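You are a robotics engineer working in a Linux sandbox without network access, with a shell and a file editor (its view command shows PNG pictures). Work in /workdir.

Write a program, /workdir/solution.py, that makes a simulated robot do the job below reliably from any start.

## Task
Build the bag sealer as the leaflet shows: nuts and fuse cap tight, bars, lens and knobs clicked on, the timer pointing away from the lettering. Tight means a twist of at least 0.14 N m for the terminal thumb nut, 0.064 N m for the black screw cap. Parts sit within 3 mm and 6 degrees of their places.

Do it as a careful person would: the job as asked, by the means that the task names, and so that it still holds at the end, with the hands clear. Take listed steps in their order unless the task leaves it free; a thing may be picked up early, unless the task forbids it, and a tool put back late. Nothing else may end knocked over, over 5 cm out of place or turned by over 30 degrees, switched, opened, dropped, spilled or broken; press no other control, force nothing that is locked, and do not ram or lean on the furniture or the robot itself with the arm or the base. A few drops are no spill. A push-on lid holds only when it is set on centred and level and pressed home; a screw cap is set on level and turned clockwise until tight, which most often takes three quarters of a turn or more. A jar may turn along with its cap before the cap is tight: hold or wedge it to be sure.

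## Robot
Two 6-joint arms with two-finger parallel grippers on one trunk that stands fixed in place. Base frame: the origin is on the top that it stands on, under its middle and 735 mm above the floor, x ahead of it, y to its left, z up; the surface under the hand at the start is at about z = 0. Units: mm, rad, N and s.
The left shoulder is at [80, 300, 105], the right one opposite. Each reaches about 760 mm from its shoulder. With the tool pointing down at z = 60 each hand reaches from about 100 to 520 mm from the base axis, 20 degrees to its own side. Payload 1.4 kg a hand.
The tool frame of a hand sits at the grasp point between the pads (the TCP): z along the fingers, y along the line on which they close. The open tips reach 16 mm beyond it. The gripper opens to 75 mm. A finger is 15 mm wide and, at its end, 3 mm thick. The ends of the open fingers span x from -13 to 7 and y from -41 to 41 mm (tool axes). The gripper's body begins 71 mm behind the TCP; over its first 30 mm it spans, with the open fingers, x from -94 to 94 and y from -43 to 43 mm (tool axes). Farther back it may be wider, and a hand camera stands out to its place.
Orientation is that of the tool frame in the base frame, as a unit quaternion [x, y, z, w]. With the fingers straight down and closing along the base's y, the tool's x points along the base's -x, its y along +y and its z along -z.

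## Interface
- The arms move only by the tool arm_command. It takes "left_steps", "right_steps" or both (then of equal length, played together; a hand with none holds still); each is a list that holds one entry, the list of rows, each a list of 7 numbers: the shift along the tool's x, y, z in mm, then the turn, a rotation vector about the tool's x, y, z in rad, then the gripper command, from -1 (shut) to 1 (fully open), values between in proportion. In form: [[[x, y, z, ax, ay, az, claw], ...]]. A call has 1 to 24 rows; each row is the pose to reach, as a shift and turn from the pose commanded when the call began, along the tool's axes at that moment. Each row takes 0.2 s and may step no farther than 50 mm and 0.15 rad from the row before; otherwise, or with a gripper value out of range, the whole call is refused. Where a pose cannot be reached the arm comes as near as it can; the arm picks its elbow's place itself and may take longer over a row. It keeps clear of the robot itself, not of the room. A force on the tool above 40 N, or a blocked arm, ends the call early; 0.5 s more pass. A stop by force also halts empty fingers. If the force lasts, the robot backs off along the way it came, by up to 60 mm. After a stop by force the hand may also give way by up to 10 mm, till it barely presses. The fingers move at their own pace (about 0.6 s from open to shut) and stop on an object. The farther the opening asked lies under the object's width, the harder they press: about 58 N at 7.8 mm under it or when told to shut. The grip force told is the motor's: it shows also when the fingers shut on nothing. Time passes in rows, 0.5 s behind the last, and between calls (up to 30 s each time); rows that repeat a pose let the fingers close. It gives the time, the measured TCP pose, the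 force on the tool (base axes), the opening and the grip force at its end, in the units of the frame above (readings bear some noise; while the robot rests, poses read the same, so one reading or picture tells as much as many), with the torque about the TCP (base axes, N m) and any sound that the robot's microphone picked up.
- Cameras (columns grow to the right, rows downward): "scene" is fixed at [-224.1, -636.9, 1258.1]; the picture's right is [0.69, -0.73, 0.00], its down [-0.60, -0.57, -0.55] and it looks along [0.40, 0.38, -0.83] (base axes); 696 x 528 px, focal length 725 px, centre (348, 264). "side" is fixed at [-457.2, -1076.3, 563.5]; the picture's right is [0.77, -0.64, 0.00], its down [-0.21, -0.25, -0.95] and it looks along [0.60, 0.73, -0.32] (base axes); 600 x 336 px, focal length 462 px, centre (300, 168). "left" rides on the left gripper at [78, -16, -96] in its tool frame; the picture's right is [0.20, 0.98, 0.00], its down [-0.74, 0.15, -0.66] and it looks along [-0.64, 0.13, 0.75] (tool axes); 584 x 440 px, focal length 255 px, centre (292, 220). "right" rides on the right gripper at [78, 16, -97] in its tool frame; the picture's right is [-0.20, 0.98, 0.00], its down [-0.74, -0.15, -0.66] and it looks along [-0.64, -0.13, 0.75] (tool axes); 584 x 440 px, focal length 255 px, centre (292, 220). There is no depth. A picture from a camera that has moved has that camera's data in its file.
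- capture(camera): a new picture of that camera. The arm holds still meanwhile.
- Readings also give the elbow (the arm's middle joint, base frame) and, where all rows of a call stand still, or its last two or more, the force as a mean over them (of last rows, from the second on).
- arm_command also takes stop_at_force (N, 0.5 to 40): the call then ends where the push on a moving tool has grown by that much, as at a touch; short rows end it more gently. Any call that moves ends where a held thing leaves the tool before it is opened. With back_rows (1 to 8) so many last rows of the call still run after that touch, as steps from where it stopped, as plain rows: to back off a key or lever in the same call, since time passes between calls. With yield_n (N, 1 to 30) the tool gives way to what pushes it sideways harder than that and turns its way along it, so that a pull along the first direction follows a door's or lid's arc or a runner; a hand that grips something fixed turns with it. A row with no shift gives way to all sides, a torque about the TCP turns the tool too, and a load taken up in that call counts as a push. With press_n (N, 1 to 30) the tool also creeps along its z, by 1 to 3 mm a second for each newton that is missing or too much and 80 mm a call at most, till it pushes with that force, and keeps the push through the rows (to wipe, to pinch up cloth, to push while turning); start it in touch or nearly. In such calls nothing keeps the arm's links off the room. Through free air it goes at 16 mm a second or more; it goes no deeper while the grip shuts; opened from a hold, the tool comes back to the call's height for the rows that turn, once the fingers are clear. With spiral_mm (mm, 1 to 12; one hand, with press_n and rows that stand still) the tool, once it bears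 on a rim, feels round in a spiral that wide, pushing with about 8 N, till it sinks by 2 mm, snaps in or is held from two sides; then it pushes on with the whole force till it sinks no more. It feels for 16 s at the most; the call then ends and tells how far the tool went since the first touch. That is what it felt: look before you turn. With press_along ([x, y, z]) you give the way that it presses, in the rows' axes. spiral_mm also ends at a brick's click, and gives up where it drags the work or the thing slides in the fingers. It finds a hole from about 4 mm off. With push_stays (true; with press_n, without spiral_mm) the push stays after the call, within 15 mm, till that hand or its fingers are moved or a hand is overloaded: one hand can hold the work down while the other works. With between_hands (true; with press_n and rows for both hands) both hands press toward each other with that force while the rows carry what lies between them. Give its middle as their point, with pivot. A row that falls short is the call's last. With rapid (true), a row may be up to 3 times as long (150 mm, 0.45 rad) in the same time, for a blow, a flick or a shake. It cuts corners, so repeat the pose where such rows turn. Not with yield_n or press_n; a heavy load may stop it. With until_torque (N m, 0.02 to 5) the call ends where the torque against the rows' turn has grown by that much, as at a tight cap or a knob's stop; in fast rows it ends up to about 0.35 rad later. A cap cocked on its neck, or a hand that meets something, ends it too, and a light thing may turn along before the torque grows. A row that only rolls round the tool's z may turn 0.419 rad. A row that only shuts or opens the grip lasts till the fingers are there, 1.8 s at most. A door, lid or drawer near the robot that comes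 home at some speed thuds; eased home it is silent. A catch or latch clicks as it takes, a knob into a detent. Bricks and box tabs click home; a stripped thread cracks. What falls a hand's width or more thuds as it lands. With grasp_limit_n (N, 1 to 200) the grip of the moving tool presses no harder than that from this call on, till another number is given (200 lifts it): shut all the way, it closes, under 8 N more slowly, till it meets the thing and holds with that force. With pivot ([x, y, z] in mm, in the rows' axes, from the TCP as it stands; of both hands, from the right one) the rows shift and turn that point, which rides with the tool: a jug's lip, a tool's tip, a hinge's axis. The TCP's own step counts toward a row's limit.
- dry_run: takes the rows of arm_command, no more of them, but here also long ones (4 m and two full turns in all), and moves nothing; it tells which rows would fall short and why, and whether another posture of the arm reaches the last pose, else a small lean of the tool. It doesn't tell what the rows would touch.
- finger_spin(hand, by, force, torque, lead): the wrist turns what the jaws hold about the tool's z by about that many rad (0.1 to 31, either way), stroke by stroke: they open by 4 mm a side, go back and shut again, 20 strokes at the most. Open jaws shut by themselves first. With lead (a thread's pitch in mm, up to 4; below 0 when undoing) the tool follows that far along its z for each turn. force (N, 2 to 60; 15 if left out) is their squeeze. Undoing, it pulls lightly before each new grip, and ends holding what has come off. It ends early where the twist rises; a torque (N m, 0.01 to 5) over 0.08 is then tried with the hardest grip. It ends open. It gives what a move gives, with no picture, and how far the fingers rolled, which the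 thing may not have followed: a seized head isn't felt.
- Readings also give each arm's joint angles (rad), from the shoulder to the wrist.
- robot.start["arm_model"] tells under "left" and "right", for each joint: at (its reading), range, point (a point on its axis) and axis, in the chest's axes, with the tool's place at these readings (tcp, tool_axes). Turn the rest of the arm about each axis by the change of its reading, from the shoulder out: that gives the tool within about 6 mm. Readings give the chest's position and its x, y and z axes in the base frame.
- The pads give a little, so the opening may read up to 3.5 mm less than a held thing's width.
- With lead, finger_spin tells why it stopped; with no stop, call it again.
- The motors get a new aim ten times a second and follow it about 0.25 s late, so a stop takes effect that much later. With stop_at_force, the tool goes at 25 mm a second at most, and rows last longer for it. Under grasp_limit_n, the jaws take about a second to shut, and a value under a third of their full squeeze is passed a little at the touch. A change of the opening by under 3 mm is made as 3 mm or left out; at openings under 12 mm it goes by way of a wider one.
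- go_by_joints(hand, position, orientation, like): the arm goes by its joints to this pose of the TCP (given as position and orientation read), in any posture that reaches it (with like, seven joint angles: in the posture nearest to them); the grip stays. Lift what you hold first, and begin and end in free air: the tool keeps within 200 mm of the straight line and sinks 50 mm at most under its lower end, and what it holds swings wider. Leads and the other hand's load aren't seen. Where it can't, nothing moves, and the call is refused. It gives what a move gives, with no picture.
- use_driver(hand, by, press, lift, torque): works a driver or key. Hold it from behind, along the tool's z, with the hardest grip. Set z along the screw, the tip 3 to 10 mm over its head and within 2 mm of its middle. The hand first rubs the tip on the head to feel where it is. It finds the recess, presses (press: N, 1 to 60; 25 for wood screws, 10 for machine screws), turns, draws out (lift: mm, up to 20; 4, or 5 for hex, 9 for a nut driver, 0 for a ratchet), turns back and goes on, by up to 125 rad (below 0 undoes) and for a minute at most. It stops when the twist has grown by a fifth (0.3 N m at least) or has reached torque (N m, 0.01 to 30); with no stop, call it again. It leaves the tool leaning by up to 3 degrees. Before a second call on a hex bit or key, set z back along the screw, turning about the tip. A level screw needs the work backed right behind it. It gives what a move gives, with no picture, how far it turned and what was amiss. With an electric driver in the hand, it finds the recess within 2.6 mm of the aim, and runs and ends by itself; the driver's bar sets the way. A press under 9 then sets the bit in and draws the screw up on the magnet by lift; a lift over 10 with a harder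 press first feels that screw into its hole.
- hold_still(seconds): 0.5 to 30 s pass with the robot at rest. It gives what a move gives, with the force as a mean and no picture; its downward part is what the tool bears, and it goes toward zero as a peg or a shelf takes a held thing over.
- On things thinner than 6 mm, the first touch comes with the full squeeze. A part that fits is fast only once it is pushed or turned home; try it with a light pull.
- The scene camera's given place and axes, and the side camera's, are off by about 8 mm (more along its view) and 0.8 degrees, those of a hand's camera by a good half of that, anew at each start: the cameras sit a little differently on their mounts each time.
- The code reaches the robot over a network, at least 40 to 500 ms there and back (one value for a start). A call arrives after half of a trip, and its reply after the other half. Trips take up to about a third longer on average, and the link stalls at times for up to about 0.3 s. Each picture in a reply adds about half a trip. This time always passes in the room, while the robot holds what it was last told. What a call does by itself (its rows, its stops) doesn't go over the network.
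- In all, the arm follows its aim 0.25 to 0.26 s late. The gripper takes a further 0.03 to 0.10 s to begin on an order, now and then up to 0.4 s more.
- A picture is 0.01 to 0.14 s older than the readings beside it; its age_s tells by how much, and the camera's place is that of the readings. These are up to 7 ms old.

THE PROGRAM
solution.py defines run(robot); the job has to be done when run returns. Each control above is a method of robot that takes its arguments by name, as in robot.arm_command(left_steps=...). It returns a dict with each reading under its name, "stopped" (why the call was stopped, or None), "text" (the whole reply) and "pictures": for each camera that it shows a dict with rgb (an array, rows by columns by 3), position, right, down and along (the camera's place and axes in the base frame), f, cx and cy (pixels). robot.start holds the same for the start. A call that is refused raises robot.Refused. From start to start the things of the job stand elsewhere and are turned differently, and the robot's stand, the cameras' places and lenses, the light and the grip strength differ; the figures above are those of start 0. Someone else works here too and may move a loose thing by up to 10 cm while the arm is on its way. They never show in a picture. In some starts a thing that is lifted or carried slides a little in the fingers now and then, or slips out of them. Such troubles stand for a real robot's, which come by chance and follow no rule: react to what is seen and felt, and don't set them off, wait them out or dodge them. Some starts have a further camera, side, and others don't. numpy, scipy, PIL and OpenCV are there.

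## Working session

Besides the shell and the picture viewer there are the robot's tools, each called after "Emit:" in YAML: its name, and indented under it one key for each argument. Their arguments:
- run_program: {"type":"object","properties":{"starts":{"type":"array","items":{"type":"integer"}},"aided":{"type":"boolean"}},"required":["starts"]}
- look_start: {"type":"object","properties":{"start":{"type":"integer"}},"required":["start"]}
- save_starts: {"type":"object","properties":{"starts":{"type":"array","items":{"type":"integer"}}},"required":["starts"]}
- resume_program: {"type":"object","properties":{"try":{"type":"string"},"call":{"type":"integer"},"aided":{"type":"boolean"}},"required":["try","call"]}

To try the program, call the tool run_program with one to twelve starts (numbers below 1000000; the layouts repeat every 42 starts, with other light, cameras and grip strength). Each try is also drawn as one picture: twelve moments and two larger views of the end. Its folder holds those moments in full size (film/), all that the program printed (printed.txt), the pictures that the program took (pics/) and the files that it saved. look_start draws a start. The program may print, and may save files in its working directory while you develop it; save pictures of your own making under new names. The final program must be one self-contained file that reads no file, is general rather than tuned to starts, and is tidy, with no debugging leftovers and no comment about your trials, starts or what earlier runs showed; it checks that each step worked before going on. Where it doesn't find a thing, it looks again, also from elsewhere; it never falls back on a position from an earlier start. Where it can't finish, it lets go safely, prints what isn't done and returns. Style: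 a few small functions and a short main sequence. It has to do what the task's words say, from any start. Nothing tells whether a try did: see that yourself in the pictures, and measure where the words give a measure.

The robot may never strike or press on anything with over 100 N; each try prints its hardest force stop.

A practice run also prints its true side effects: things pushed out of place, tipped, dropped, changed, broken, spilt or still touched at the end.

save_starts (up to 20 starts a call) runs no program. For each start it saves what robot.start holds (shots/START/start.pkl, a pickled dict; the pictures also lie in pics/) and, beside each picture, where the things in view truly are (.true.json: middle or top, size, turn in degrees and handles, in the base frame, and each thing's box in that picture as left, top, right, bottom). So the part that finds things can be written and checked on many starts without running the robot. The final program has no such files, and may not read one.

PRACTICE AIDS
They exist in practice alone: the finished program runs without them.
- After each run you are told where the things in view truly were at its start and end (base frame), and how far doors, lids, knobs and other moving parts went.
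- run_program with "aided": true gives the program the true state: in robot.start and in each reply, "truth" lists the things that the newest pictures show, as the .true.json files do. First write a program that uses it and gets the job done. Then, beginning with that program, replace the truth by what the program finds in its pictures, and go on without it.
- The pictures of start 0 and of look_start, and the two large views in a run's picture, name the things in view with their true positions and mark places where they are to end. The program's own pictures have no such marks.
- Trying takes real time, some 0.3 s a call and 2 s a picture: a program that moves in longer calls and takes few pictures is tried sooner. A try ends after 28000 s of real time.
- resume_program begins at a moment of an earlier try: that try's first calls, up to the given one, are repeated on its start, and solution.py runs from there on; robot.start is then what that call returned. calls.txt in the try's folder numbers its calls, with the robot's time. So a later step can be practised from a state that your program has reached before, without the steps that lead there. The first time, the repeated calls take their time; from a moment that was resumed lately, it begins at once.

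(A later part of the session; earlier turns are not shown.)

```bash
cd /workdir && ls && cat mk.sh && wc src/*.py && cat src/j_move.py src/k_main.py
```

```text
__pycache__
dev.py
kin.py
lg.sh
mk.sh
mont.py
ov.sh
pics
pk.sh
runs
shots
sn.py
solution.py
src
start0
tmp
#!/bin/bash
cd /workdir/src; f=""; for n in a_geom b_kin c_see d_models e_cal f_arm g_plan h_cell i_find j_move k_main x_log x_truth "$@"; do [ -f $n.py ] && f="$f $n.py"; done; cat $f > ../solution.py; python3 -m py_compile ../solution.py
   152    784   6248 src/a_geom.py
    62    396   3251 src/b_kin.py
   208   1460  10592 src/c_see.py
    93    828   5612 src/d_models.py
    42    167   2806 src/e1.py
    26     94   1742 src/e10.py
    23     70   1128 src/e11.py
    12     31    853 src/e12.py
    10     32    582 src/e2.py
    27     79   1677 src/e3.py
    36     94   2233 src/e4.py
    23     67   1787 src/e5.py
    29     94   1590 src/e6.py
    15     51   1143 src/e7.py
    18     57   1049 src/e8.py
    12     44    765 src/e9.py
    15    116    791 src/e_cal.py
   226   1336  11856 src/f_arm.py
   320   2626  19226 src/g_plan.py
   171   1156   9651 src/h_cell.py
   291   2195  16449 src/i_find.py
   314   1833  14835 src/j_move.py
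   107    378   3651 src/k_main.py
    25     80   1393 src/x_arm0.py
    56    172   3088 src/x_core.py
    53    221   3554 src/x_dev.py
    20     61    618 src/x_filter.py
    25    115   1872 src/x_log.py
    51    234   3720 src/x_truth.py
    94    562   5725 src/x_vis0.py
  2556  15433 139487 total


# ---------------------------------------------------------------- taking a part and laying it down

def clamped(part, grip, hold):
    """How a part that lies between the open fingers will sit once they have shut on it."""
    rolls = part.round and abs(grip.tool[2, 1]) < 0.5
    axis, contact = hold[:3, :3] @ (Z if rolls else grip.tool[:3, 1]), place(hold, grip.contact)
    return pose(contact * [1, 0, 1], np.cross(axis, unit(axis * [1, 0, 1]) if rolls else Y)) @ pose(-contact) @ hold


def reach_for(cell, arm, part, grip):
    """Comes down round a part step by step, looking at it after each. False if it proves to lie the other way round."""
    known, views, lean = part.T, [], 0.5 if part.steady else 4
    arm.open(cell.ground(part).opening(known @ grip.tool, grip.width))
    top = cell.approach(arm, known @ grip.tool, 40)
    cov = doubt((3, 3, 2 * part.sharp), (lean, lean, 4 if part.round else 1.5), inv(known) @ pose(place(known, part.middle)))
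    if part.round:
        cov[5] = cov[:, 5] = 0
    for height in [*range(top, 30, -25), 14, 0]:
        goal = arm.raised(part.T @ grip.tool, height)
        arm.creep(goal)
        if height < 30:
            arm.settle(arm.forward(goal), place(inv(grip.tool), part.ends(0) / 3 + grip.contact), 1.2)
        views.append(arm.look())
        found = fit(part.shape, known, cov, views, cell.scenery(part), (0.3, 0.1), 300)
        part.T = pointed(part, moved(known, found.steps[-1]), views[-1:], 30)
        log('    see h%d'%height,np.array(found.supports)*100, twist(inv(known)@part.T)*DEG, 'miss', twist(inv(arm.tool)@part.T@grip.tool)*DEG)
        snap(views[-1],[(part.shape,part.T)],'p_'+part.name)
        if found.supports[-1] < 0.6 * part.sure:
            raise Trouble(f"the {part.name} is not where it was")
        if height == 14 and turn_round(part, views):
            arm.creep(arm.raised(arm.tool, 30))
            return False
    return True


def pick(cell, arm, part, grip):
    """Grips the part that lies between the fingers, lifts it and looks how it sits."""
    arm.hold = arm.taken = clamped(part, grip, inv(arm.tool) @ part.T)
    arm.grip, arm.source = grip, part.T
    if norm(place(arm.hold, grip.contact) - place(inv(grip.tool), grip.contact)) > 4.5:
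        raise Trouble(f"the fingers did not get round the {part.name}")
    arm.shut(part.squeeze)
    log('  gap', arm.gap, 'width', grip.width, arm.reply[arm.side+'_grasp_force'])
    if not arm.holds:
        arm.open(grip.width + 10)
        raise Trouble(f"the fingers did not shut on the {part.name} alone")
    arm.load, part.T, part.handled = part, None, True
    if within(arm, part.depth):
        draw_out(arm)
    arm.creep(arm.raised(arm.tool, 25))
    cell.measure(arm, arm.look())


def release(cell, arm):
    """Opens the fingers and takes them away: upward, or backward where one of them lies under the part."""
    part, tool = arm.load, arm.tool
    part.T, part.steady, arm.load = arm.held, False, None
    arm.open(min(cell.ground(part).opening(tool, arm.grip.width), arm.grip.width + 12))
    under = abs(tool[2, 1])
    arm.creep(arm.raised(tool @ at(0, 0, -8 - 25 * under), 20 * (1 - under)))


def set_down(cell, arm, T):
    """Lays the held part down in about this pose, which may be a little aslant, and lets it go."""
    part, tool = arm.load, T @ inv(arm.hold)
    if np.isinf(effort(arm, tool[None], cell.ground(), arm.grip.width)):
        tool = T @ arm.grip.tool
    floor = place(landed(cell, part, T), part.points)[:, 2].min()
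    top = cell.approach(arm, tool, 25)
    cell.measure(arm, arm.look())
    tool = at(0, 0, floor - place(tool @ arm.hold, part.points)[:, 2].min()) @ tool
    tool = at(0, 0, max(0, -1 - cell.ground().clearance(tool, arm.gap + 6, 1))) @ tool
    for height in (*range(top, 10, -20), 3, -2):
        arm.creep(arm.raised(tool, height), 3)
    release(cell, arm)
    part.T = landed(cell, part, part.T)


# ---------------------------------------------------------------- putting a part in its place

# where to try a part, in mm from its seat: along the camera's view, where a picture tells least, and across it
PECKS = np.array([(0, 0), (0.9, 0.4), (0, -0.4), (1.8, 0), (-0.9, 0), (0, 0.9), (0, -0.9), (-1.8, 0)])


def heights(arm, seat):
    """How far the ends of the held part still are from a seat, along the way in."""
    return place(inv(seat) @ arm.held, arm.load.ends(0))[:, 2]


def within(arm, height):
    """Whether the held part is on its way in, at less than this height over its seat."""
    ends = arm.load.ends(0)
    misses = place(inv(arm.load.goal) @ arm.held @ arm.load.symmetries, ends) - ends
    return ((norm(misses[..., :2] * arm.load.care, axis=2) < 5.5) & (misses[..., 2] > -3.5) & (misses[..., 2] < height)).all(1).any()


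def way_in(arm, entry):
    """The turn, for each mm, of the one joint that moves the part's tip most nearly along its way in; and a frame with z along that move."""
    _, axes, points = arm.chain.links(arm.joints(entry @ inv(arm.hold)))
    moves = np.cross(axes, place(entry, arm.load.tip * Z) - points) @ entry[:3, :3]
    k = 1 if entry[2, 2] > 0.9 else abs(unit(moves)[:5, 2]).argmax()
    return np.eye(6)[k] / moves[k, 2], entry @ pose(turn=np.cross(Z, unit(moves[k] / moves[k, 2])))


def before(arm, entry, distance):
    """The joint angles that hold the part this far before its entry: the last 8 mm on the arc of one joint, the rest above."""
    q = arm.joints(entry @ inv(arm.hold)) + min(distance, 8) * way_in(arm, entry)[0]
    return arm.raised(arm.forward(q), max(distance - 8, 0))


def take_bearings(cell, arm):
    """Looks where the hand is, how the part sits in it, and how the thing stands that is to take the part."""
    view, base = cell.locate(arm), arm.load.base
    cell.measure(arm, view)
    if base is not cell.body:
        others = cell.scenery(base) + [(arm.load.shape, arm.held)]
        base.T = fit(base.shape, base.T, doubt((0.5, 0.5, 0.3), (0.7, 1, 0.4)), [view], others, count=800).T
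        log('    base',twist(inv(base.goal)@base.T)*DEG)


def line_up(cell, arm, spot, care):
    """Brings the part to 5 mm before a spot over its seat, till the picture shows it there; care weighs the miss in x and y."""
    part = arm.load
    for _ in range(5):
        take_bearings(cell, arm)
        entry = part.goal @ pose(spot)
        goal, points = arm.forward(before(arm, entry, 5)), place(arm.hold, part.ends(part.tip))
        frame = way_in(arm, entry)[1][:3, :3] * [*care, 1]
        miss = (place(goal, points) - place(arm.tool, points)) @ frame
        log('  miss', miss.ravel(), 'tilt %.1f'%angle(goal[:3,2],arm.tool[:3,2]), 't', arm.reply['t'])
        if norm(miss[:, :2], axis=1).max() < 0.55 and abs(miss[:, 2]).max() < 2.8:
            return
        arm.settle(goal, points, 0.4, frame)
    if abs(miss).max() > 5:
        raise Trouble(f"the {part.name} does not come over its place")


def enter(arm, entry):
    """Moves the part 3 mm past an entry by one joint alone, so that friction keeps the other joints where they are."""
    rate, length = -way_in(arm, entry)[0], heights(arm, entry).mean() + 3
    aim, q = arm.chain.solve(np.array([arm.aim, arm.read]))[0]
    steps = np.outer(np.minimum(np.arange(2, max(length, 0) + 4, 2), length), rate)
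    arm.play(np.where(rate != 0, q + arm.lead(q, np.sign(rate)) + steps, aim))


def wiggle(arm, force):
    """Pushes lightly and rocks the wrist round, to free a part that has caught."""
    push, around = arm.strain(force), np.arange(16) * np.pi / 4
    rocking = np.outer(np.cos(around), [0, 0, 0, 1, 0, 0]) + np.outer(np.sin(around), [0, 0, 0, 0, 1, 1])
    arm.bear(np.vstack([push + rocking * (arm.lead(arm.q, np.ones(6)) + 0.008), push, push]))


def slide_in(arm, seat):
    """Feeds the part toward its seat, to its stop or till it will go no farther."""
    part, least, stalls = arm.load, np.inf, 0
    while (left := heights(arm, seat).mean() - part.stop) > 0.8:
        step = min(left + 2, 6)
        stalls = 0 if left < least - 0.3 * step else stalls + 1
        if stalls and (left < 2.5 or stalls > 2 or part.hinged):
            return
        if stalls:
            wiggle(arm, -seat[:3, 2] * (4 * stalls if part.push else 4))
            state(arm,seat,'  wiggled')
        least, left = min(least, left), heights(arm, seat).mean() - part.stop
        arm.creep(arm.joints(seat @ at(0, 0, part.stop + max(left - step, -2)) @ inv(arm.hold)), 2.5)
        state(arm,seat,'  slid')


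def insert(cell, arm):
    """Brings the held part before its seat, slides it in and pushes it home; where it catches, draws back and aims anew."""
    part, entry = arm.load, arm.load.goal @ at(0, 0, arm.load.depth)
    top = cell.approach(arm, arm.forward(before(arm, entry, 8)), 20)
    take_bearings(cell, arm)
    for distance in (*range(top + 8, 15, -20), 6):
        arm.creep(before(arm, entry, distance))
    away, pushes = unit(-(inv(arm.hold) @ arm.mount)[:3, 3] * [1, 1, 0]), 0
    for offset in PECKS @ [away, np.cross(Z, away)]:
        line_up(cell, arm, offset + part.depth * Z, part.care)
        seat, arm.sounds = part.goal @ pose(offset), ""
        state(arm,seat,'  lined')
        enter(arm, seat @ at(0, 0, part.depth))
        state(arm,seat,'  entered')
        slide_in(arm, seat)
        take_bearings(cell, arm)
        state(arm,part.goal,'  looked')
        truth_log(cell,arm,part)
        if arm.clicked or within(arm, part.guided):
            if bed(cell, arm) if part.hinged else push_home(arm):
                return
            pushes += 1
        draw_out(arm)
        if pushes > 2 or angle(arm.hold[:3, 2], arm.grip.tool[2, :3]) > 8:
            break
    if part.name == "pin":
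        cell.lever.done, cell.lever.suspect = False, True
    raise Trouble(f"the {part.name} does not go in")


def bed(cell, arm):
    """Lowers the lever's hub into its saddle and works it to the bottom, to which it does not slide by itself. True if it lies there."""
    part = arm.load
    arm.creep(before(arm, part.goal, 7))
    line_up(cell, arm, Z, (1, 0.3))
    state(arm,part.goal,'  over bed')
    enter(arm, part.goal @ pose(Z))
    state(arm,part.goal,'  entered bed')
    truth_log(cell,arm,part)
    for shift in (-5, 5, 0):
        arm.creep(arm.joints(part.goal @ at(shift, 0, -4) @ inv(arm.hold)), 2.5)
        state(arm,part.goal,'  rocked')
        truth_log(cell,arm,part)
    arm.relax()
    take_bearings(cell, arm)
    state(arm,part.goal,'  bedded')
    truth_log(cell,arm,part)
    return within(arm, 6)


def draw_out(arm):
    """Takes the held part back along its way in, to before its entry."""
    part, tool, now = arm.load, arm.tool, heights(arm, arm.load.goal).mean()
    for height in np.r_[now + 12:part.depth:12, part.depth + 7]:
        arm.creep(arm.joints(pose((height - now) * part.goal[:3, 2]) @ tool))


def push_home(arm):
    """Pushes the part harder and harder, till a step past its click or with the most that it needs. False if it does not stay clicked."""
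    way, forces = -arm.held[:3, 2], range(10, arm.load.push + 1, 4)
    try:
        for force in forces:
            last = arm.clicked or force == forces[-1]
            arm.press(force * way)
            state(arm,arm.load.goal,'  push %d'%force)
            if last:
                arm.relax()
                state(arm,arm.load.goal,'  relaxed')
                if arm.clicked:
                    break
    except Trouble:
        arm.relax()
    return arm.clicked or not arm.load.clicks


def inspect(cell, arm, part, height):
    """Looks where a part lies that has been let go and should be this high over its seat."""
    view, frame = cell.locate(arm), pose(part.middle)
    exact, loose = (fit(part.shape, T, doubt(mm, degrees, frame), [view], cell.scenery(part), count=500)
                    for T, mm, degrees in ((part.goal @ at(0, 0, height), (0.7, 0.7, 0.4), 1), (part.T, (2.5, 2.5, 2), 3)))
    found, least = (loose, 0.48) if loose.support > exact.support + 0.06 else (exact, 0.33)
    part.T = found.T
    log('  inspect %.2f %.2f'%(exact.support,loose.support),twist(inv(part.goal)@exact.T)*DEG,twist(inv(part.goal)@loose.T)*DEG)
    snap(view,[(part.shape,part.T)],'r_'+part.name)
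    truth_log(cell,arm,part)
    if found.support < least:
        part.forget()
        raise Trouble(f"the {part.name} is not where it was let go")


def in_place(part, height):
    """Whether a part is seen to lie at its seat, or no more than this high over it."""
    ends, slack = (part.ends(0), 2.3) if part.name == "pin" else (part.ends(part.middle[2]), 1)
    for T in inv(part.goal) @ part.T @ part.symmetries:
        miss = place(T, ends) - ends
        if angle(T[:3, 2], Z) < 8 * slack and norm(miss[:, :2], axis=1).max() < 2.4 * slack and miss[:, 2].mean() < height + 2.4 * slack:
            return True
    return False


# ---------------------------------------------------------------- screwing

IDLE_TWIST = 0.11  # N m that the joints' friction may add to the reading


def stroke(arm, part, path):
    """Grips the part, turns it along a path and opens. True if it resists with more twist than it needs, or the grip slips on it."""
    arm.shut(part.squeeze)
    if not arm.holds:
        raise Trouble(f"the fingers did not shut on the {part.name} alone")
    try:
        arm.trace(path + arm.strain(-2 * Z))
        tight = arm.reply[arm.side + "_wrist_torque"][2] > part.twist + IDLE_TWIST
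    except Trouble as trouble:
        if "left the tool" not in str(trouble):
            raise
        tight = True
    r=arm.reply; log('  stroke',tight,'gap',arm.gap,r[arm.side+'_grasp_force'],'torque',r[arm.side+'_wrist_torque'],'F',r[arm.side+'_wrist_force'],'lag',arm.lag*1000,'t',r['t'])
    arm.open(arm.grip.width + 12)
    return tight


def tighten(cell, part):
    """Turns a nut or cap clockwise, stroke by stroke, down its thread and on till it has three times been felt to be tight."""
    arm, grip, tools = best_stroke(cell, part)
    log('stroke',arm.side,len(tools)*7.5,'lean %.0f'%angle(tools[0,:3,2],-Z))
    arm.open(grip.width + 12)
    top = cell.approach(arm, tools[0], 25)
    cell.locate(arm)
    for height in (*range(top, 10, -20), 0):
        arm.creep(arm.raised(tools[0], height))
    cell.locate(arm)
    path, tight, arm.grip = arm.solve(tools)[0], 0, grip
    for _ in range(11 * 48 // len(tools)):
        arm.settle(tools[0], place(inv(grip.tool), [grip.contact]), 1.5)
        part.thread -= (len(tools) - 1) / 48
        tight += stroke(arm, part, path) and part.thread < 0
        if tight == 3:
            break
        arm.trace(path[abs(path - arm.q).max(1).argmin() + 1::-1])
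    arm.creep(arm.raised(arm.tool, 25))
    inspect(cell, arm, part, 0)
    if tight < 3 or not in_place(part, 0):
        raise Trouble(f"the {part.name} does not come tight")


# ---------------------------------------------------------------- the job

def look_round(cell):
    """Finds the furniture and all parts that are not yet mounted."""
    cell.survey()
    find_furniture(cell)
    for part in cell.parts:
        if part.done:
            part.T = part.goal
        elif part.name == "fuse" and part.T is None:
            part.T = cell.trays[1].T @ SOCKET @ at(0, 0, 6)
    seek(cell, [part for part in cell.parts if not part.done], cell.views)
    cell.known = True
    dev_report(cell)


def let_go(cell):
    """Puts back what a hand still holds, and lifts both hands."""
    for arm in cell.arms:
        with contextlib.suppress(Trouble):
            if arm.load and norm((arm.held - arm.load.goal)[:3, 3]) < arm.load.depth + 4:
                draw_out(arm)
        with contextlib.suppress(Trouble):
            if arm.load and arm.holds:
                set_down(cell, arm, arm.source)
        with contextlib.suppress(Trouble):
            if arm.claw < -0.99:
                if arm.load:
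                    arm.load.T, arm.load = cell.ground().drop(arm.load, arm.held), None
                arm.open(arm.gap + 12)
            arm.creep(arm.raised(arm.tool, 30))


def move(cell, part):
    """One move of a part: into its place, or to where it can be gripped better."""
    try:
        arm, grip, part.T, goal, final = checked_plan(cell, part)
        part.shun(arm, grip)
        if not reach_for(cell, arm, part, grip):
            return
    except Trouble:
        part.forget()
        raise
    pick(cell, arm, part, grip)
    if not final:
        set_down(cell, arm, goal)
        truth_log(cell,arm,part)
        return
    part.seat = inv(part.base.T) @ goal
    insert(cell, arm)
    try:
        release(cell, arm)
    finally:
        part.done, part.suspect = part.clicks and arm.clicked, False
    truth_log(cell,arm,part)
    if not part.clicks:
        inspect(cell, arm, part, part.loose)


def advance(cell, part):
    """Takes a part one step nearer to being mounted."""
    if part.T is None:
        for other in cell.parts:
            other.T = other.T if other.done else None
        part.sure *= 0.95
        raise Trouble(f"the {part.name} is not to be seen")
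    if part.clicks or part.suspect or not in_place(part, part.loose):
        return move(cell, part)
    if part.twist:
        tighten(cell, part)
    part.done = True


def build(cell):
    """Mounts the parts in their order; after any trouble, looks round anew and goes on from what is there."""
    while part := next((part for part in cell.parts if not part.done), None):
        if not part.tries: log('==',part.name,'t',max(a.reply['t'] for a in cell.arms),'cpu %.0f'%time.process_time())
        dev_cap(cell)
        part.tries += 1
        if part.tries > 18:
            raise Trouble(f"the {part.name} could not be mounted")
        try:
            if not cell.known or part.T is None:
                look_round(cell)
            advance(cell, part)
        except Trouble as trouble:
            log('TROUBLE',trouble)
            let_go(cell)
            cell.known = False
        if part.done:
            part.T = part.goal


def run(robot):
    watch(robot)
    cell = Cell(robot)
    try:
        build(cell)
    except (Trouble, robot.Refused) as trouble:
        print(f"Stopped, as {trouble}. Not done:", ", ".join(part.name for part in cell.parts if not part.done))
        let_go(cell)
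    for arm in cell.arms:
        with contextlib.suppress(Trouble):
            cell.travel(arm, posture(arm, *PARKED))
    log('end t',max(a.reply['t'] for a in cell.arms),'cpu',time.process_time())
```

```bash
cd /workdir && cat src/g_plan.py
```

```text
# ---------------------------------------------------------------- the parts, how each may be held, and where it goes

class Thing:
    def __init__(self, name, shape, T=None, outline=None):
        self.name, self.shape, self.T, self.outline = name, shape, T, outline or shape


@dataclass
class Grip:
    """A point of a part between the pads, the hand's pose on the part, and the part's width there."""
    contact: np.ndarray
    tool: np.ndarray
    width: float
    cost: float
    final: bool


# the tilts at which a part may lie, where these are not 0, 90 and 180 degrees
RESTS = {"insulator": (0, 90), "strip": (0,), "cover": (0, 106, 180), "bar": (0, 98), "spring": (0, 90), "fuse": (0, 90),
         "pin": (90, 180), "knob": (0, 120, 180)}
# how far over its seat a part is surely guided, so that it may drop or be pushed the rest of the way
GUIDED = {"cover": 5, "spring": 10, "fuse": 11, "cap": 13, "pin": 6}
RIMS = {"cap": 9.5, "lens": 6.4, "timer": 7}
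# how far beyond the TCP the pads may take hold, and the cost of each
INSETS = {7: 0, 11: 0.3, 13: 1.5}
TILTS = np.arange(-180, 180, 7.5)
TO_CAMERA = unit(np.array([78, 0, -105]))


class Part(Thing):
    """
    seat: its place on its base. depth: how far above that it first meets the base. stop: how far above it the
    sliding ends. turns: its symmetry about z. holds: (x, z, width) of the places to grip it by; those with a
    turn of the hand added serve only to lay it down anew. push: the most force that it takes to get it home.
    twist: the torque that makes it tight. thread: the least number of turns that this takes.
    """

    def __init__(self, name, base, seat, depth, stop, turns, holds, squeeze, push=0, twist=0.0, thread=0):
        super().__init__(name, SHAPES[name], outline=Shape(SHAPES[name].solids[:{"pin": 1, "lever": 2}.get(name)]))
        self.base, self.seat, self.depth, self.stop = base, seat, depth, stop
        self.squeeze, self.push, self.clicks, self.twist, self.thread = squeeze, push, push > 20, twist, thread
        self.points = self.shape.sample(5)
        self.middle = (self.shape.points.min(0) + self.shape.points.max(0)) / 2
        self.tip, self.loose = self.shape.points[:, 2].min(), stop * bool(twist)
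        self.round = np.ptp(self.shape.points[:, 0]) < 90
        self.symmetries = turn(Z, np.arange(turns) * 360 / turns)
        self.rests = RESTS.get(name, (0, 90, 180))
        self.perches = {"lever": (13, 0), "strip": (9, 0)}.get(name, (0,))
        self.guided, self.sure = GUIDED.get(name, stop + 2.6), 0.33 if name == "fuse" else 0.45
        self.steady = self.handled = self.suspect = self.done = False
        self.rolls, self.tries = name in ("insulator", "cover", "lever"), 0
        self.hinged, self.sharp = name == "lever", 0.25 if name == "spring" else 1.0
        self.care = (0.3 if self.hinged else 1, 1)
        self.grips, self.dislike, self.missed = [], np.zeros((2, 1)), []
        spins = [0] if turns > 1 else range(0, 360, 15 if self.round else 180)
        for (x, z, width, *spare), spin, (inset, extra) in itertools.product(holds, spins, INSETS.items()):
            tools = at(x, 0, z) @ turn(Z, spin) @ (*spare, np.eye(4))[0] @ turn(Y, TILTS + 180) @ at(1, 0, -inset)
            end_on = abs(tools[:, 2, :3] @ TO_CAMERA)
            blind = (end_on < 0.45) * (name in RIMS) + (end_on > 0.89) * (name == "pin")
            costs = 0.06 * abs(x - holds[0][0]) + (1.25 if spare else 0.1 * abs(z - holds[0][1])) + extra + 8 * blind
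            costs[(abs(TILTS) > 90) & (name == "cover") & (not spare)] = np.inf
            self.grips += [Grip(np.array([x, 0, z]), tool, width, cost, not spare) for tool, cost in zip(tools, costs)]

    @property
    def goal(self):
        return self.base.T @ self.seat

    def shun(self, arm, tried):
        """Makes an arm and a grip that have been tried, and the grips like it, less welcome."""
        self.dislike[int(arm.side == "right")] += 0.5
        for grip in self.grips:
            grip.cost += 2.5 * (angle(grip.tool[:3, 2], tried.tool[:3, 2]) < 10)

    def forget(self):
        """Gives up the pose, and makes its spot less believable."""
        self.missed.append(place(self.T, self.middle))
        self.T = None

    def ends(self, z):
        """The points at this height that have to be in place: one for a round part, else two."""
        return np.array([(0, 0, z)] if self.round else [(k * (30 if self.hinged else 60), 0, z) for k in SIDES])


def parts(body):
    """The parts in the leaflet's order."""
    along = lambda z, width, *xs: [(x, z, width) for x in xs]
    lever = Part("lever", body, HINGE @ turn(Y, -9.5), 25, 16, 1, [*along(3.5, 25.4, 60, 40, 85), (70, 2.3, 16.4, ACROSS)], 58)
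    return [Part("insulator", body, SEAL, 6.4, 0, 2, [*along(10.5, 14, 0, -22, 22), (0, 8, 15.7, ACROSS)], 45),
            Part("strip", body, SEAL @ at(0, 0, 15.7), 16.5, 8, 2, [*along(0.8, 6, 0, -25, 25), (82, 2.2, 15.4)], 15),
            *(Part("nut", body, SEAL @ at(82 * k, 0, 19.3), 12.9, 6, 24, [(0, 10, 20.7)], 50, twist=0.14, thread=6) for k in SIDES),
            Part("cover", body, SEAL, 16.8, 0, 2, [*along(13.5, 19, 0, -20, 20), (0, 10, 19.3, ACROSS), (0, 2, 30.4, np.eye(4))], 15),
            *(Part("bar", body, SEAL @ at(0, 18.8 * k, 1.4), 9.8, 5, 2, [(0, 25, 9.4), (0, 23, 25.4, turn(Z, 90))], 58, 38) for k in (1, -1)),
            Part("spring", body, SPRING_PEG, 17.7, 0, 24, [(0, 31, 17), (0, 36, 17)], 15),
            Part("fuse", body, HOLDER, 19.2, 4, 24, [(0, 27, 6)], 15),
            Part("timer", body, DIAL @ at(0, 0, 1.8), 10.8, 5, 1, [(0, 11, 28)], 58, 38),
            Part("lens", body, LAMP, 8.8, 3.5, 24, [(0, 9, 15.5)], 40, 38),
            Part("cap", body, HOLDER @ at(0, 0, 5.2), 27, 6, 24, [(0, 20, 23), (0, 15, 29.7, ACROSS)], 35, twist=0.064, thread=2),
            lever,
            Part("pin", body, HINGE @ at(0, -19.6) @ ACROSS, 45.3, 0, 24, [(0, 11, 17.4), (0, -12, 5.4, np.eye(4))], 58, 10),
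            Part("knob", lever, at(262, 0, 10.5), 12, 6, 24, [(0, 26, 39)], 58, 38)]


# ---------------------------------------------------------------- free room

BULK = Shape([*(box((-94, 94), (y, y + 21.5), (-101, -71), BLACK) for y in (-43, 0, 21.5)), box((-94, 100), (-55, 55), (-130, -101), BLACK),
              lathe([(30, -225), (62, -190), (62, -145)], BLACK, at(-44), 8)]).sample(14)
# the wrist's motor, which does not roll with the hand
MOTOR = Shape([lathe([(31, 60), (31, 90)], BLACK, at(-44, 0, -166) @ turn(Y, -90), 12)]).sample(14)
# balls that stand for the left hand and its camera where it comes near an arm: x, y, z and radius
HAND = np.array([(77, -17, -115, 16), (-45, 0, -118, 64), *((x, k * y, z, radius) for k in SIDES
                                                           for x, y, z, radius in ((-2, 13, 6, 11), (-1, 30, -52, 7), (-72, 26, -55, 16)))])


@functools.cache
def finger_points(gap):
    return fingers(gap).sample(3.5)


class Ground:
    """The heights of the things on the table, in cells of 1 mm."""
    corner, size = np.array([-150, -750]), np.array([950, 1550])

    def __init__(self, things):
        self.grown = {0: np.zeros(self.size, np.float32)}
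        for thing in things:
            for solid in thing.shape.solids:
                ends = place(thing.T, solid.points)[:, :2] - self.corner
                (x0, y0), (x1, y1) = np.clip([ends.min(0) - 1, ends.max(0) + 2], 0, self.size).astype(int)
                a, b, c, d = np.float32(solid.planes @ inv(thing.T) @ at(*self.corner)).T[..., None, None]
                x, y = np.ogrid[x0:x1, y0:y1]
                level = -(a * np.float32(x) + b * np.float32(y) + d) / np.where(abs(c) < 1e-4, 1e-4, c)
                upper = c.ravel() > -1e-4
                top, cells = level[upper].min(0), self.grown[0][x0:x1, y0:y1]
                np.maximum(cells, np.where(top >= level[~upper].max(0), top, 0), out=cells)

    def heights(self, points, margin):
        """The height of all that lies within the margin of each point."""
        if margin not in self.grown:
            self.grown[margin] = cv2.dilate(self.grown[0], np.ones((2 * margin + 1,) * 2, np.uint8))
        cells = np.clip(points[..., :2] - self.corner + 0.5, 0, self.size - 1).astype(int)
        return self.grown[margin][cells[..., 0], cells[..., 1]]

    def gap(self, points, margin):
        return (points[..., 2] - self.heights(points, margin)).min(-1)

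    def drop(self, part, T):
        """The pose moved straight down or up till the part just touches what is under it."""
        return at(0, 0, -self.gap(place(T, part.points), 0)) @ T

    def clearance(self, tools, gap, margin):
        """By how much the fingers keep the margin at each of the poses."""
        return self.gap(place(tools, finger_points(round(gap))), margin) - margin

    def headroom(self, arm, q, margin):
        """By how much the rest of the hand and the wrist keep the margin in each of the postures."""
        bulk = place(arm.forward(q), BULK), place(arm.forward(q * [1, 1, 1, 1, 1, 0]), MOTOR)
        return self.gap(np.concatenate(bulk, -2), margin) - margin

    def leeway(self, arm, q, margin):
        """The least of the two, and of the same for what the hand holds."""
        tools = arm.forward(q)
        room = np.minimum(self.clearance(tools, arm.gap, margin), self.headroom(arm, q, max(margin, 7)))
        return np.minimum(room, self.gap(place(tools @ arm.hold, arm.load.points), margin) - margin) if arm.load else room

    def opening(self, tool, width):
        """The widest useful opening of the fingers round something this wide."""
        return next((width + extra for extra in (16, 12, 9) if self.clearance(tool, width + extra, 2) > -1), width + 6)


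# ---------------------------------------------------------------- choosing grips and ways

PARKED, ASIDE = (25, 300, 175, 9, 0), (65, 260, 175, 7, 0)


def posture(arm, outward, radius, height, pitch, roll):
    """Joint angles for a hand that is swung outward from straight ahead, mirrored for the right arm."""
    T = at(*arm.chain.points[0, :2]) @ turn(Z, outward * arm.sign) @ at(radius, 0, height) @ turn(Y, -pitch) @ turn(Z, roll * arm.sign) @ DOWN
    return arm.chain.solve(T)[0][0]


def crowding(arm, q, other=None):
    """A cost that rises steeply as the hand comes near the foot or the upper arm of its own arm, or of the other where that stands aside."""
    balls = place(arm.chain.forward(q), HAND[:, :3] * [1, arm.sign, 1])
    joints = other.chain.links(posture(other, *ASIDE)[None]) if other else arm.chain.links(q)
    foot, shoulder, elbow = joints[2].swapaxes(0, 1)[:3, :, None]
    to_foot = norm(np.maximum(abs(balls - foot * [1, 1, 0]) - [46, 97, 51], 0), axis=2)
    to_limb = [norm(balls - point, axis=2) - (41 if k else 50) for k, point in enumerate(np.linspace(shoulder, elbow, 12))]
    return np.exp((18 - (np.min([to_foot, *to_limb], 0) - HAND[:, 3]).min(1)) / 5)


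def effort(arm, tools, ground, width, push=0):
    """How awkward each pose is for a hand that opens round something this wide, and pushes down; endless where it cannot."""
    lean = np.degrees(np.arccos(np.clip(-tools[..., 2, 2], -1, 1)))
    cost = (lean / 30) ** 2 + (tools[..., 2, 1] / 0.25) ** 2
    good = lean < 62
    for refused in arm.refused:
        good &= norm((tools - refused) * [1, 1, 1, 0.015], axis=(-2, -1)) > 0.15
    if good.any():
        q, room = arm.solve(tools[good], 1)
        if push:
            strain = -push * (tools[good][:, 2:3, :3] @ arm.chain.jacobian(q)[:, :3])[:, 0] / STIFFNESS
            room = np.minimum(room, arm.chain.solve(arm.chain.forward(q + strain))[1] + 0.06)
            cost[good] += (norm(strain[:, 3:], axis=1) / 0.2) ** 4
        cost[good] += (0.25 / np.maximum(room, 0.01)) ** 2
        good[good] = room > 0.09
    if good.any():
        q = q[room > 0.09]
        cost[good] += crowding(arm, q) + crowding(arm, q, arm.other) + np.exp(np.minimum(2 - ground.headroom(arm, q, 7) / 2, 9))
        good &= cost < 60
    if good.any():
        tight = np.minimum(ground.clearance(tools[good], width, 1), ground.clearance(tools[good], width + 6, 1))
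        cost[good] += 1.5 * (ground.clearance(tools[good], width + 12, 3) < -1) + 0.7 * (tight < 1.5) + (tight < 0) * (8 - 4 * tight)
        good[good] = tight > -3
    return np.where(good, cost, np.inf)


def options(arms, part, ground, *places):
    """For each arm and grip: which of the part's symmetric poses suits best at all of the places (pose, push), and its cost."""
    tools = part.symmetries @ np.array([grip.tool for grip in part.grips])[:, None]
    widths, cost = np.array([grip.width for grip in part.grips]), np.zeros((2, *tools.shape[:2]))
    for (k, arm), (T, push), width in itertools.product(enumerate(arms), places, set(widths)):
        cost[k, widths == width] += effort(arm, T @ tools[widths == width], ground, width, push) / len(places)
    return places[0][0] @ part.symmetries[cost.argmin(2)], cost.min(2) + [grip.cost for grip in part.grips] + part.dislike


def resting_places(cell, part, ground, tilts):
    """Poses in which a part may be laid down for a new grip, on free and level spots all over the table."""
    yaws = lambda tilt: range(0, 360, 30) if tilt or len(part.symmetries) == 1 else range(0, 180, 180 if part.round else 30)
    ways = [turn(Z, yaw) @ turn(X, tilt) @ pose(-part.middle) for tilt in tilts for yaw in yaws(tilt)]
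    corners = [place(thing.T, thing.shape.points)[:, :2] for thing in (cell.body, *cell.trays)]
    table = ConvexHull(np.vstack([*corners, [(40, -330), (40, 330)]])).equations
    shifts = np.array(sorted(itertools.product(range(-48, 49, 12), range(-72, 73, 24), [0]), key=norm))
    for way, x, y in itertools.product(ways, (190, 290, 390), (-330, -160, 0, 160, 330)):
        spots, points = shifts + [x, y, 0], place(way, part.points)
        under, level = spots[:, None] + points * [1.3, 1.3, 0], cell.level(spots)
        free = (cell.level(under) == level[:, None]).all(1) & (ground.heights(under, 10).max(1) < level + 2)
        free &= (under[:, ::4, :2] @ table[:, :2].T + table[:, 2] < 5).all((1, 2))
        free &= ((level < DECK) | (way[2, 2] > 0.9)) & (norm(abs(spots) - cell.arms[0].chain.points[0], axis=1) > 175)
        for k in np.flatnonzero(free)[:1]:
            yield at(*spots[k, :2], level[k] - points[:, 2].min()) @ way


def rolling_move(cell, part, ground):
    """A move that lays a long part down so aslant that it falls a quarter turn nearer to upright."""
    starts, taking = options(cell.arms, part, ground, (part.T, 0))
    moves = []
    for T, roll in itertools.product(resting_places(cell, part, ground, [90 * (part.T[2, 2] < -0.7)]), (-30, 30)):
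        ends, putting = options(cell.arms, part, ground, (at(0, 0, 9) @ T @ pose(part.middle) @ turn(X, roll) @ pose(-part.middle), 0))
        k, g = np.unravel_index((taking + putting).argmin(), taking.shape)
        moves.append(((taking + putting)[k, g], cell.arms[k], part.grips[g], starts[k, g], ends[k, g], False))
    cost, *best = min(moves, key=lambda move: move[0], default=[np.inf])
    log('plan',part.name,best and best[0].side,'roll %.1f'%cost,len(moves))
    if np.isinf(cost):
        raise Trouble(f"no hand can turn the {part.name} upright")
    return best


def plan(cell, part):
    """The first move on the cheapest way to the seat: arm, grip, the part's pose as taken and as put, and whether that is the seat."""
    ground = cell.ground(part)
    if part.rolls and part.T[2, 2] < 0.7:
        return rolling_move(cell, part, ground)
    starts, taking = options(cell.arms, part, ground, (part.T, 0))
    home = (part.goal, 28) if part.clicks else (part.goal @ at(0, 0, part.stop), 0)
    ends, seating = options(cell.arms, part, ground, home, (part.goal @ at(0, 0, part.depth + 3), 0))
    onward = seating = seating + np.where([grip.final for grip in part.grips], 0, np.inf)
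    tilts = [0] if part.rolls else [tilt for tilt in part.rests if tilt < 100 and (part.name, tilt) != ("fuse", 0)]
    direct = (taking + seating).min() <= taking.min() + 6
    spots = [] if direct else [options(cell.arms, part, ground, (T, 0)) for T in resting_places(cell, part, ground, tilts)]
    if spots:
        poses, costs = map(np.array, zip(*spots))
        slants = np.arange(-5, 6) if part.name == "bar" else np.arange(-3, 4)
        putting = np.array([np.roll(costs.reshape(len(spots), 2, -1, len(TILTS)), -k, 3).reshape(costs.shape) + 3.4 * abs(k / slants[-1]) ** 3 for k in slants])
        for _ in range(3):
            via = putting + 4 + (costs + onward).min((1, 2))[:, None, None]
            onward = np.minimum(seating, via.min((0, 1)))
    k, g = np.unravel_index((taking + onward).argmin(), taking.shape)
    log('plan',part.name,cell.arms[k].side,'take %.1f on %.1f direct %.1f'%(taking[k,g],onward[k,g],(taking+seating).min()),'spots',len(spots),'contact',part.grips[g].contact,'tilt',TILTS[g%len(TILTS)],'inset %.0f'%(inv(part.grips[g].tool)@np.r_[part.grips[g].contact,1])[2])
    if not np.isfinite(taking + onward)[k, g]:
        raise Trouble(f"no hand can get the {part.name} to its place")
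    arm, grip = cell.arms[k], part.grips[g]
    if seating[k, g] <= onward[k, g]:
        return arm, grip, starts[k, g], part.goal @ inv(home[0]) @ ends[k, g], True
    choices = []
    for slant, spot in np.transpose(np.unravel_index(via[:, :, k, g].argsort(None)[:12], via.shape[:2])):
        other = g - g % len(TILTS) + (g + slants[slant]) % len(TILTS)
        T = poses[spot, k, other] @ part.grips[other].tool @ inv(grip.tool)
        T = pose((poses[spot, k, other] - landed(cell, part, T))[:3, 3] * [1, 1, 0]) @ T
        choices.append((via[slant, spot, k, g] + effort(arm, T @ grip.tool[None], ground, grip.width)[0], T))
    return arm, grip, starts[k, g], min(choices, key=lambda choice: choice[0])[1], False


def checked_plan(cell, part):
    """The best move whose poses the robot says that it can reach."""
    for _ in range(80):
        arm, grip, start, end, final = chosen = plan(cell, part)
        for T in (start, end, end @ at(0, 0, part.depth + 3))[:2 + final]:
            cell.make_way(arm, T @ grip.tool)
            if not arm.reaches(cell.route(arm, arm.raised(T @ grip.tool, 40)), T @ grip.tool, grip.width + 12):
                break
        else:
            return chosen
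    raise Trouble(f"no hand can reach the {part.name}")


def best_stroke(cell, part):
    """The arm, and the longest clockwise run of its hand's poses round a part that is to be screwed down."""
    ground, runs = cell.ground(part), []
    for arm, grip in itertools.product(cell.arms, part.grips[:2 * len(TILTS)]):
        tools = part.goal @ at(0, 0, 3) @ turn(Z, -np.arange(0, 720, 7.5)) @ grip.tool
        cost = np.tile(effort(arm, tools[:48], ground, grip.width + 6), 2)
        for good, run in itertools.groupby(range(96), key=lambda k: cost[k] < 6):
            run = list(run)[:24]
            if good:
                runs.append((len(run) - 3 * (cost[run].mean() + 5 * grip.cost), arm, grip, tools[run]))
    if not runs or len(max(runs, key=lambda run: run[0])[3]) < 4:
        raise Trouble(f"no hand can turn the {part.name}")
    return max(runs, key=lambda run: run[0])[1:]
```

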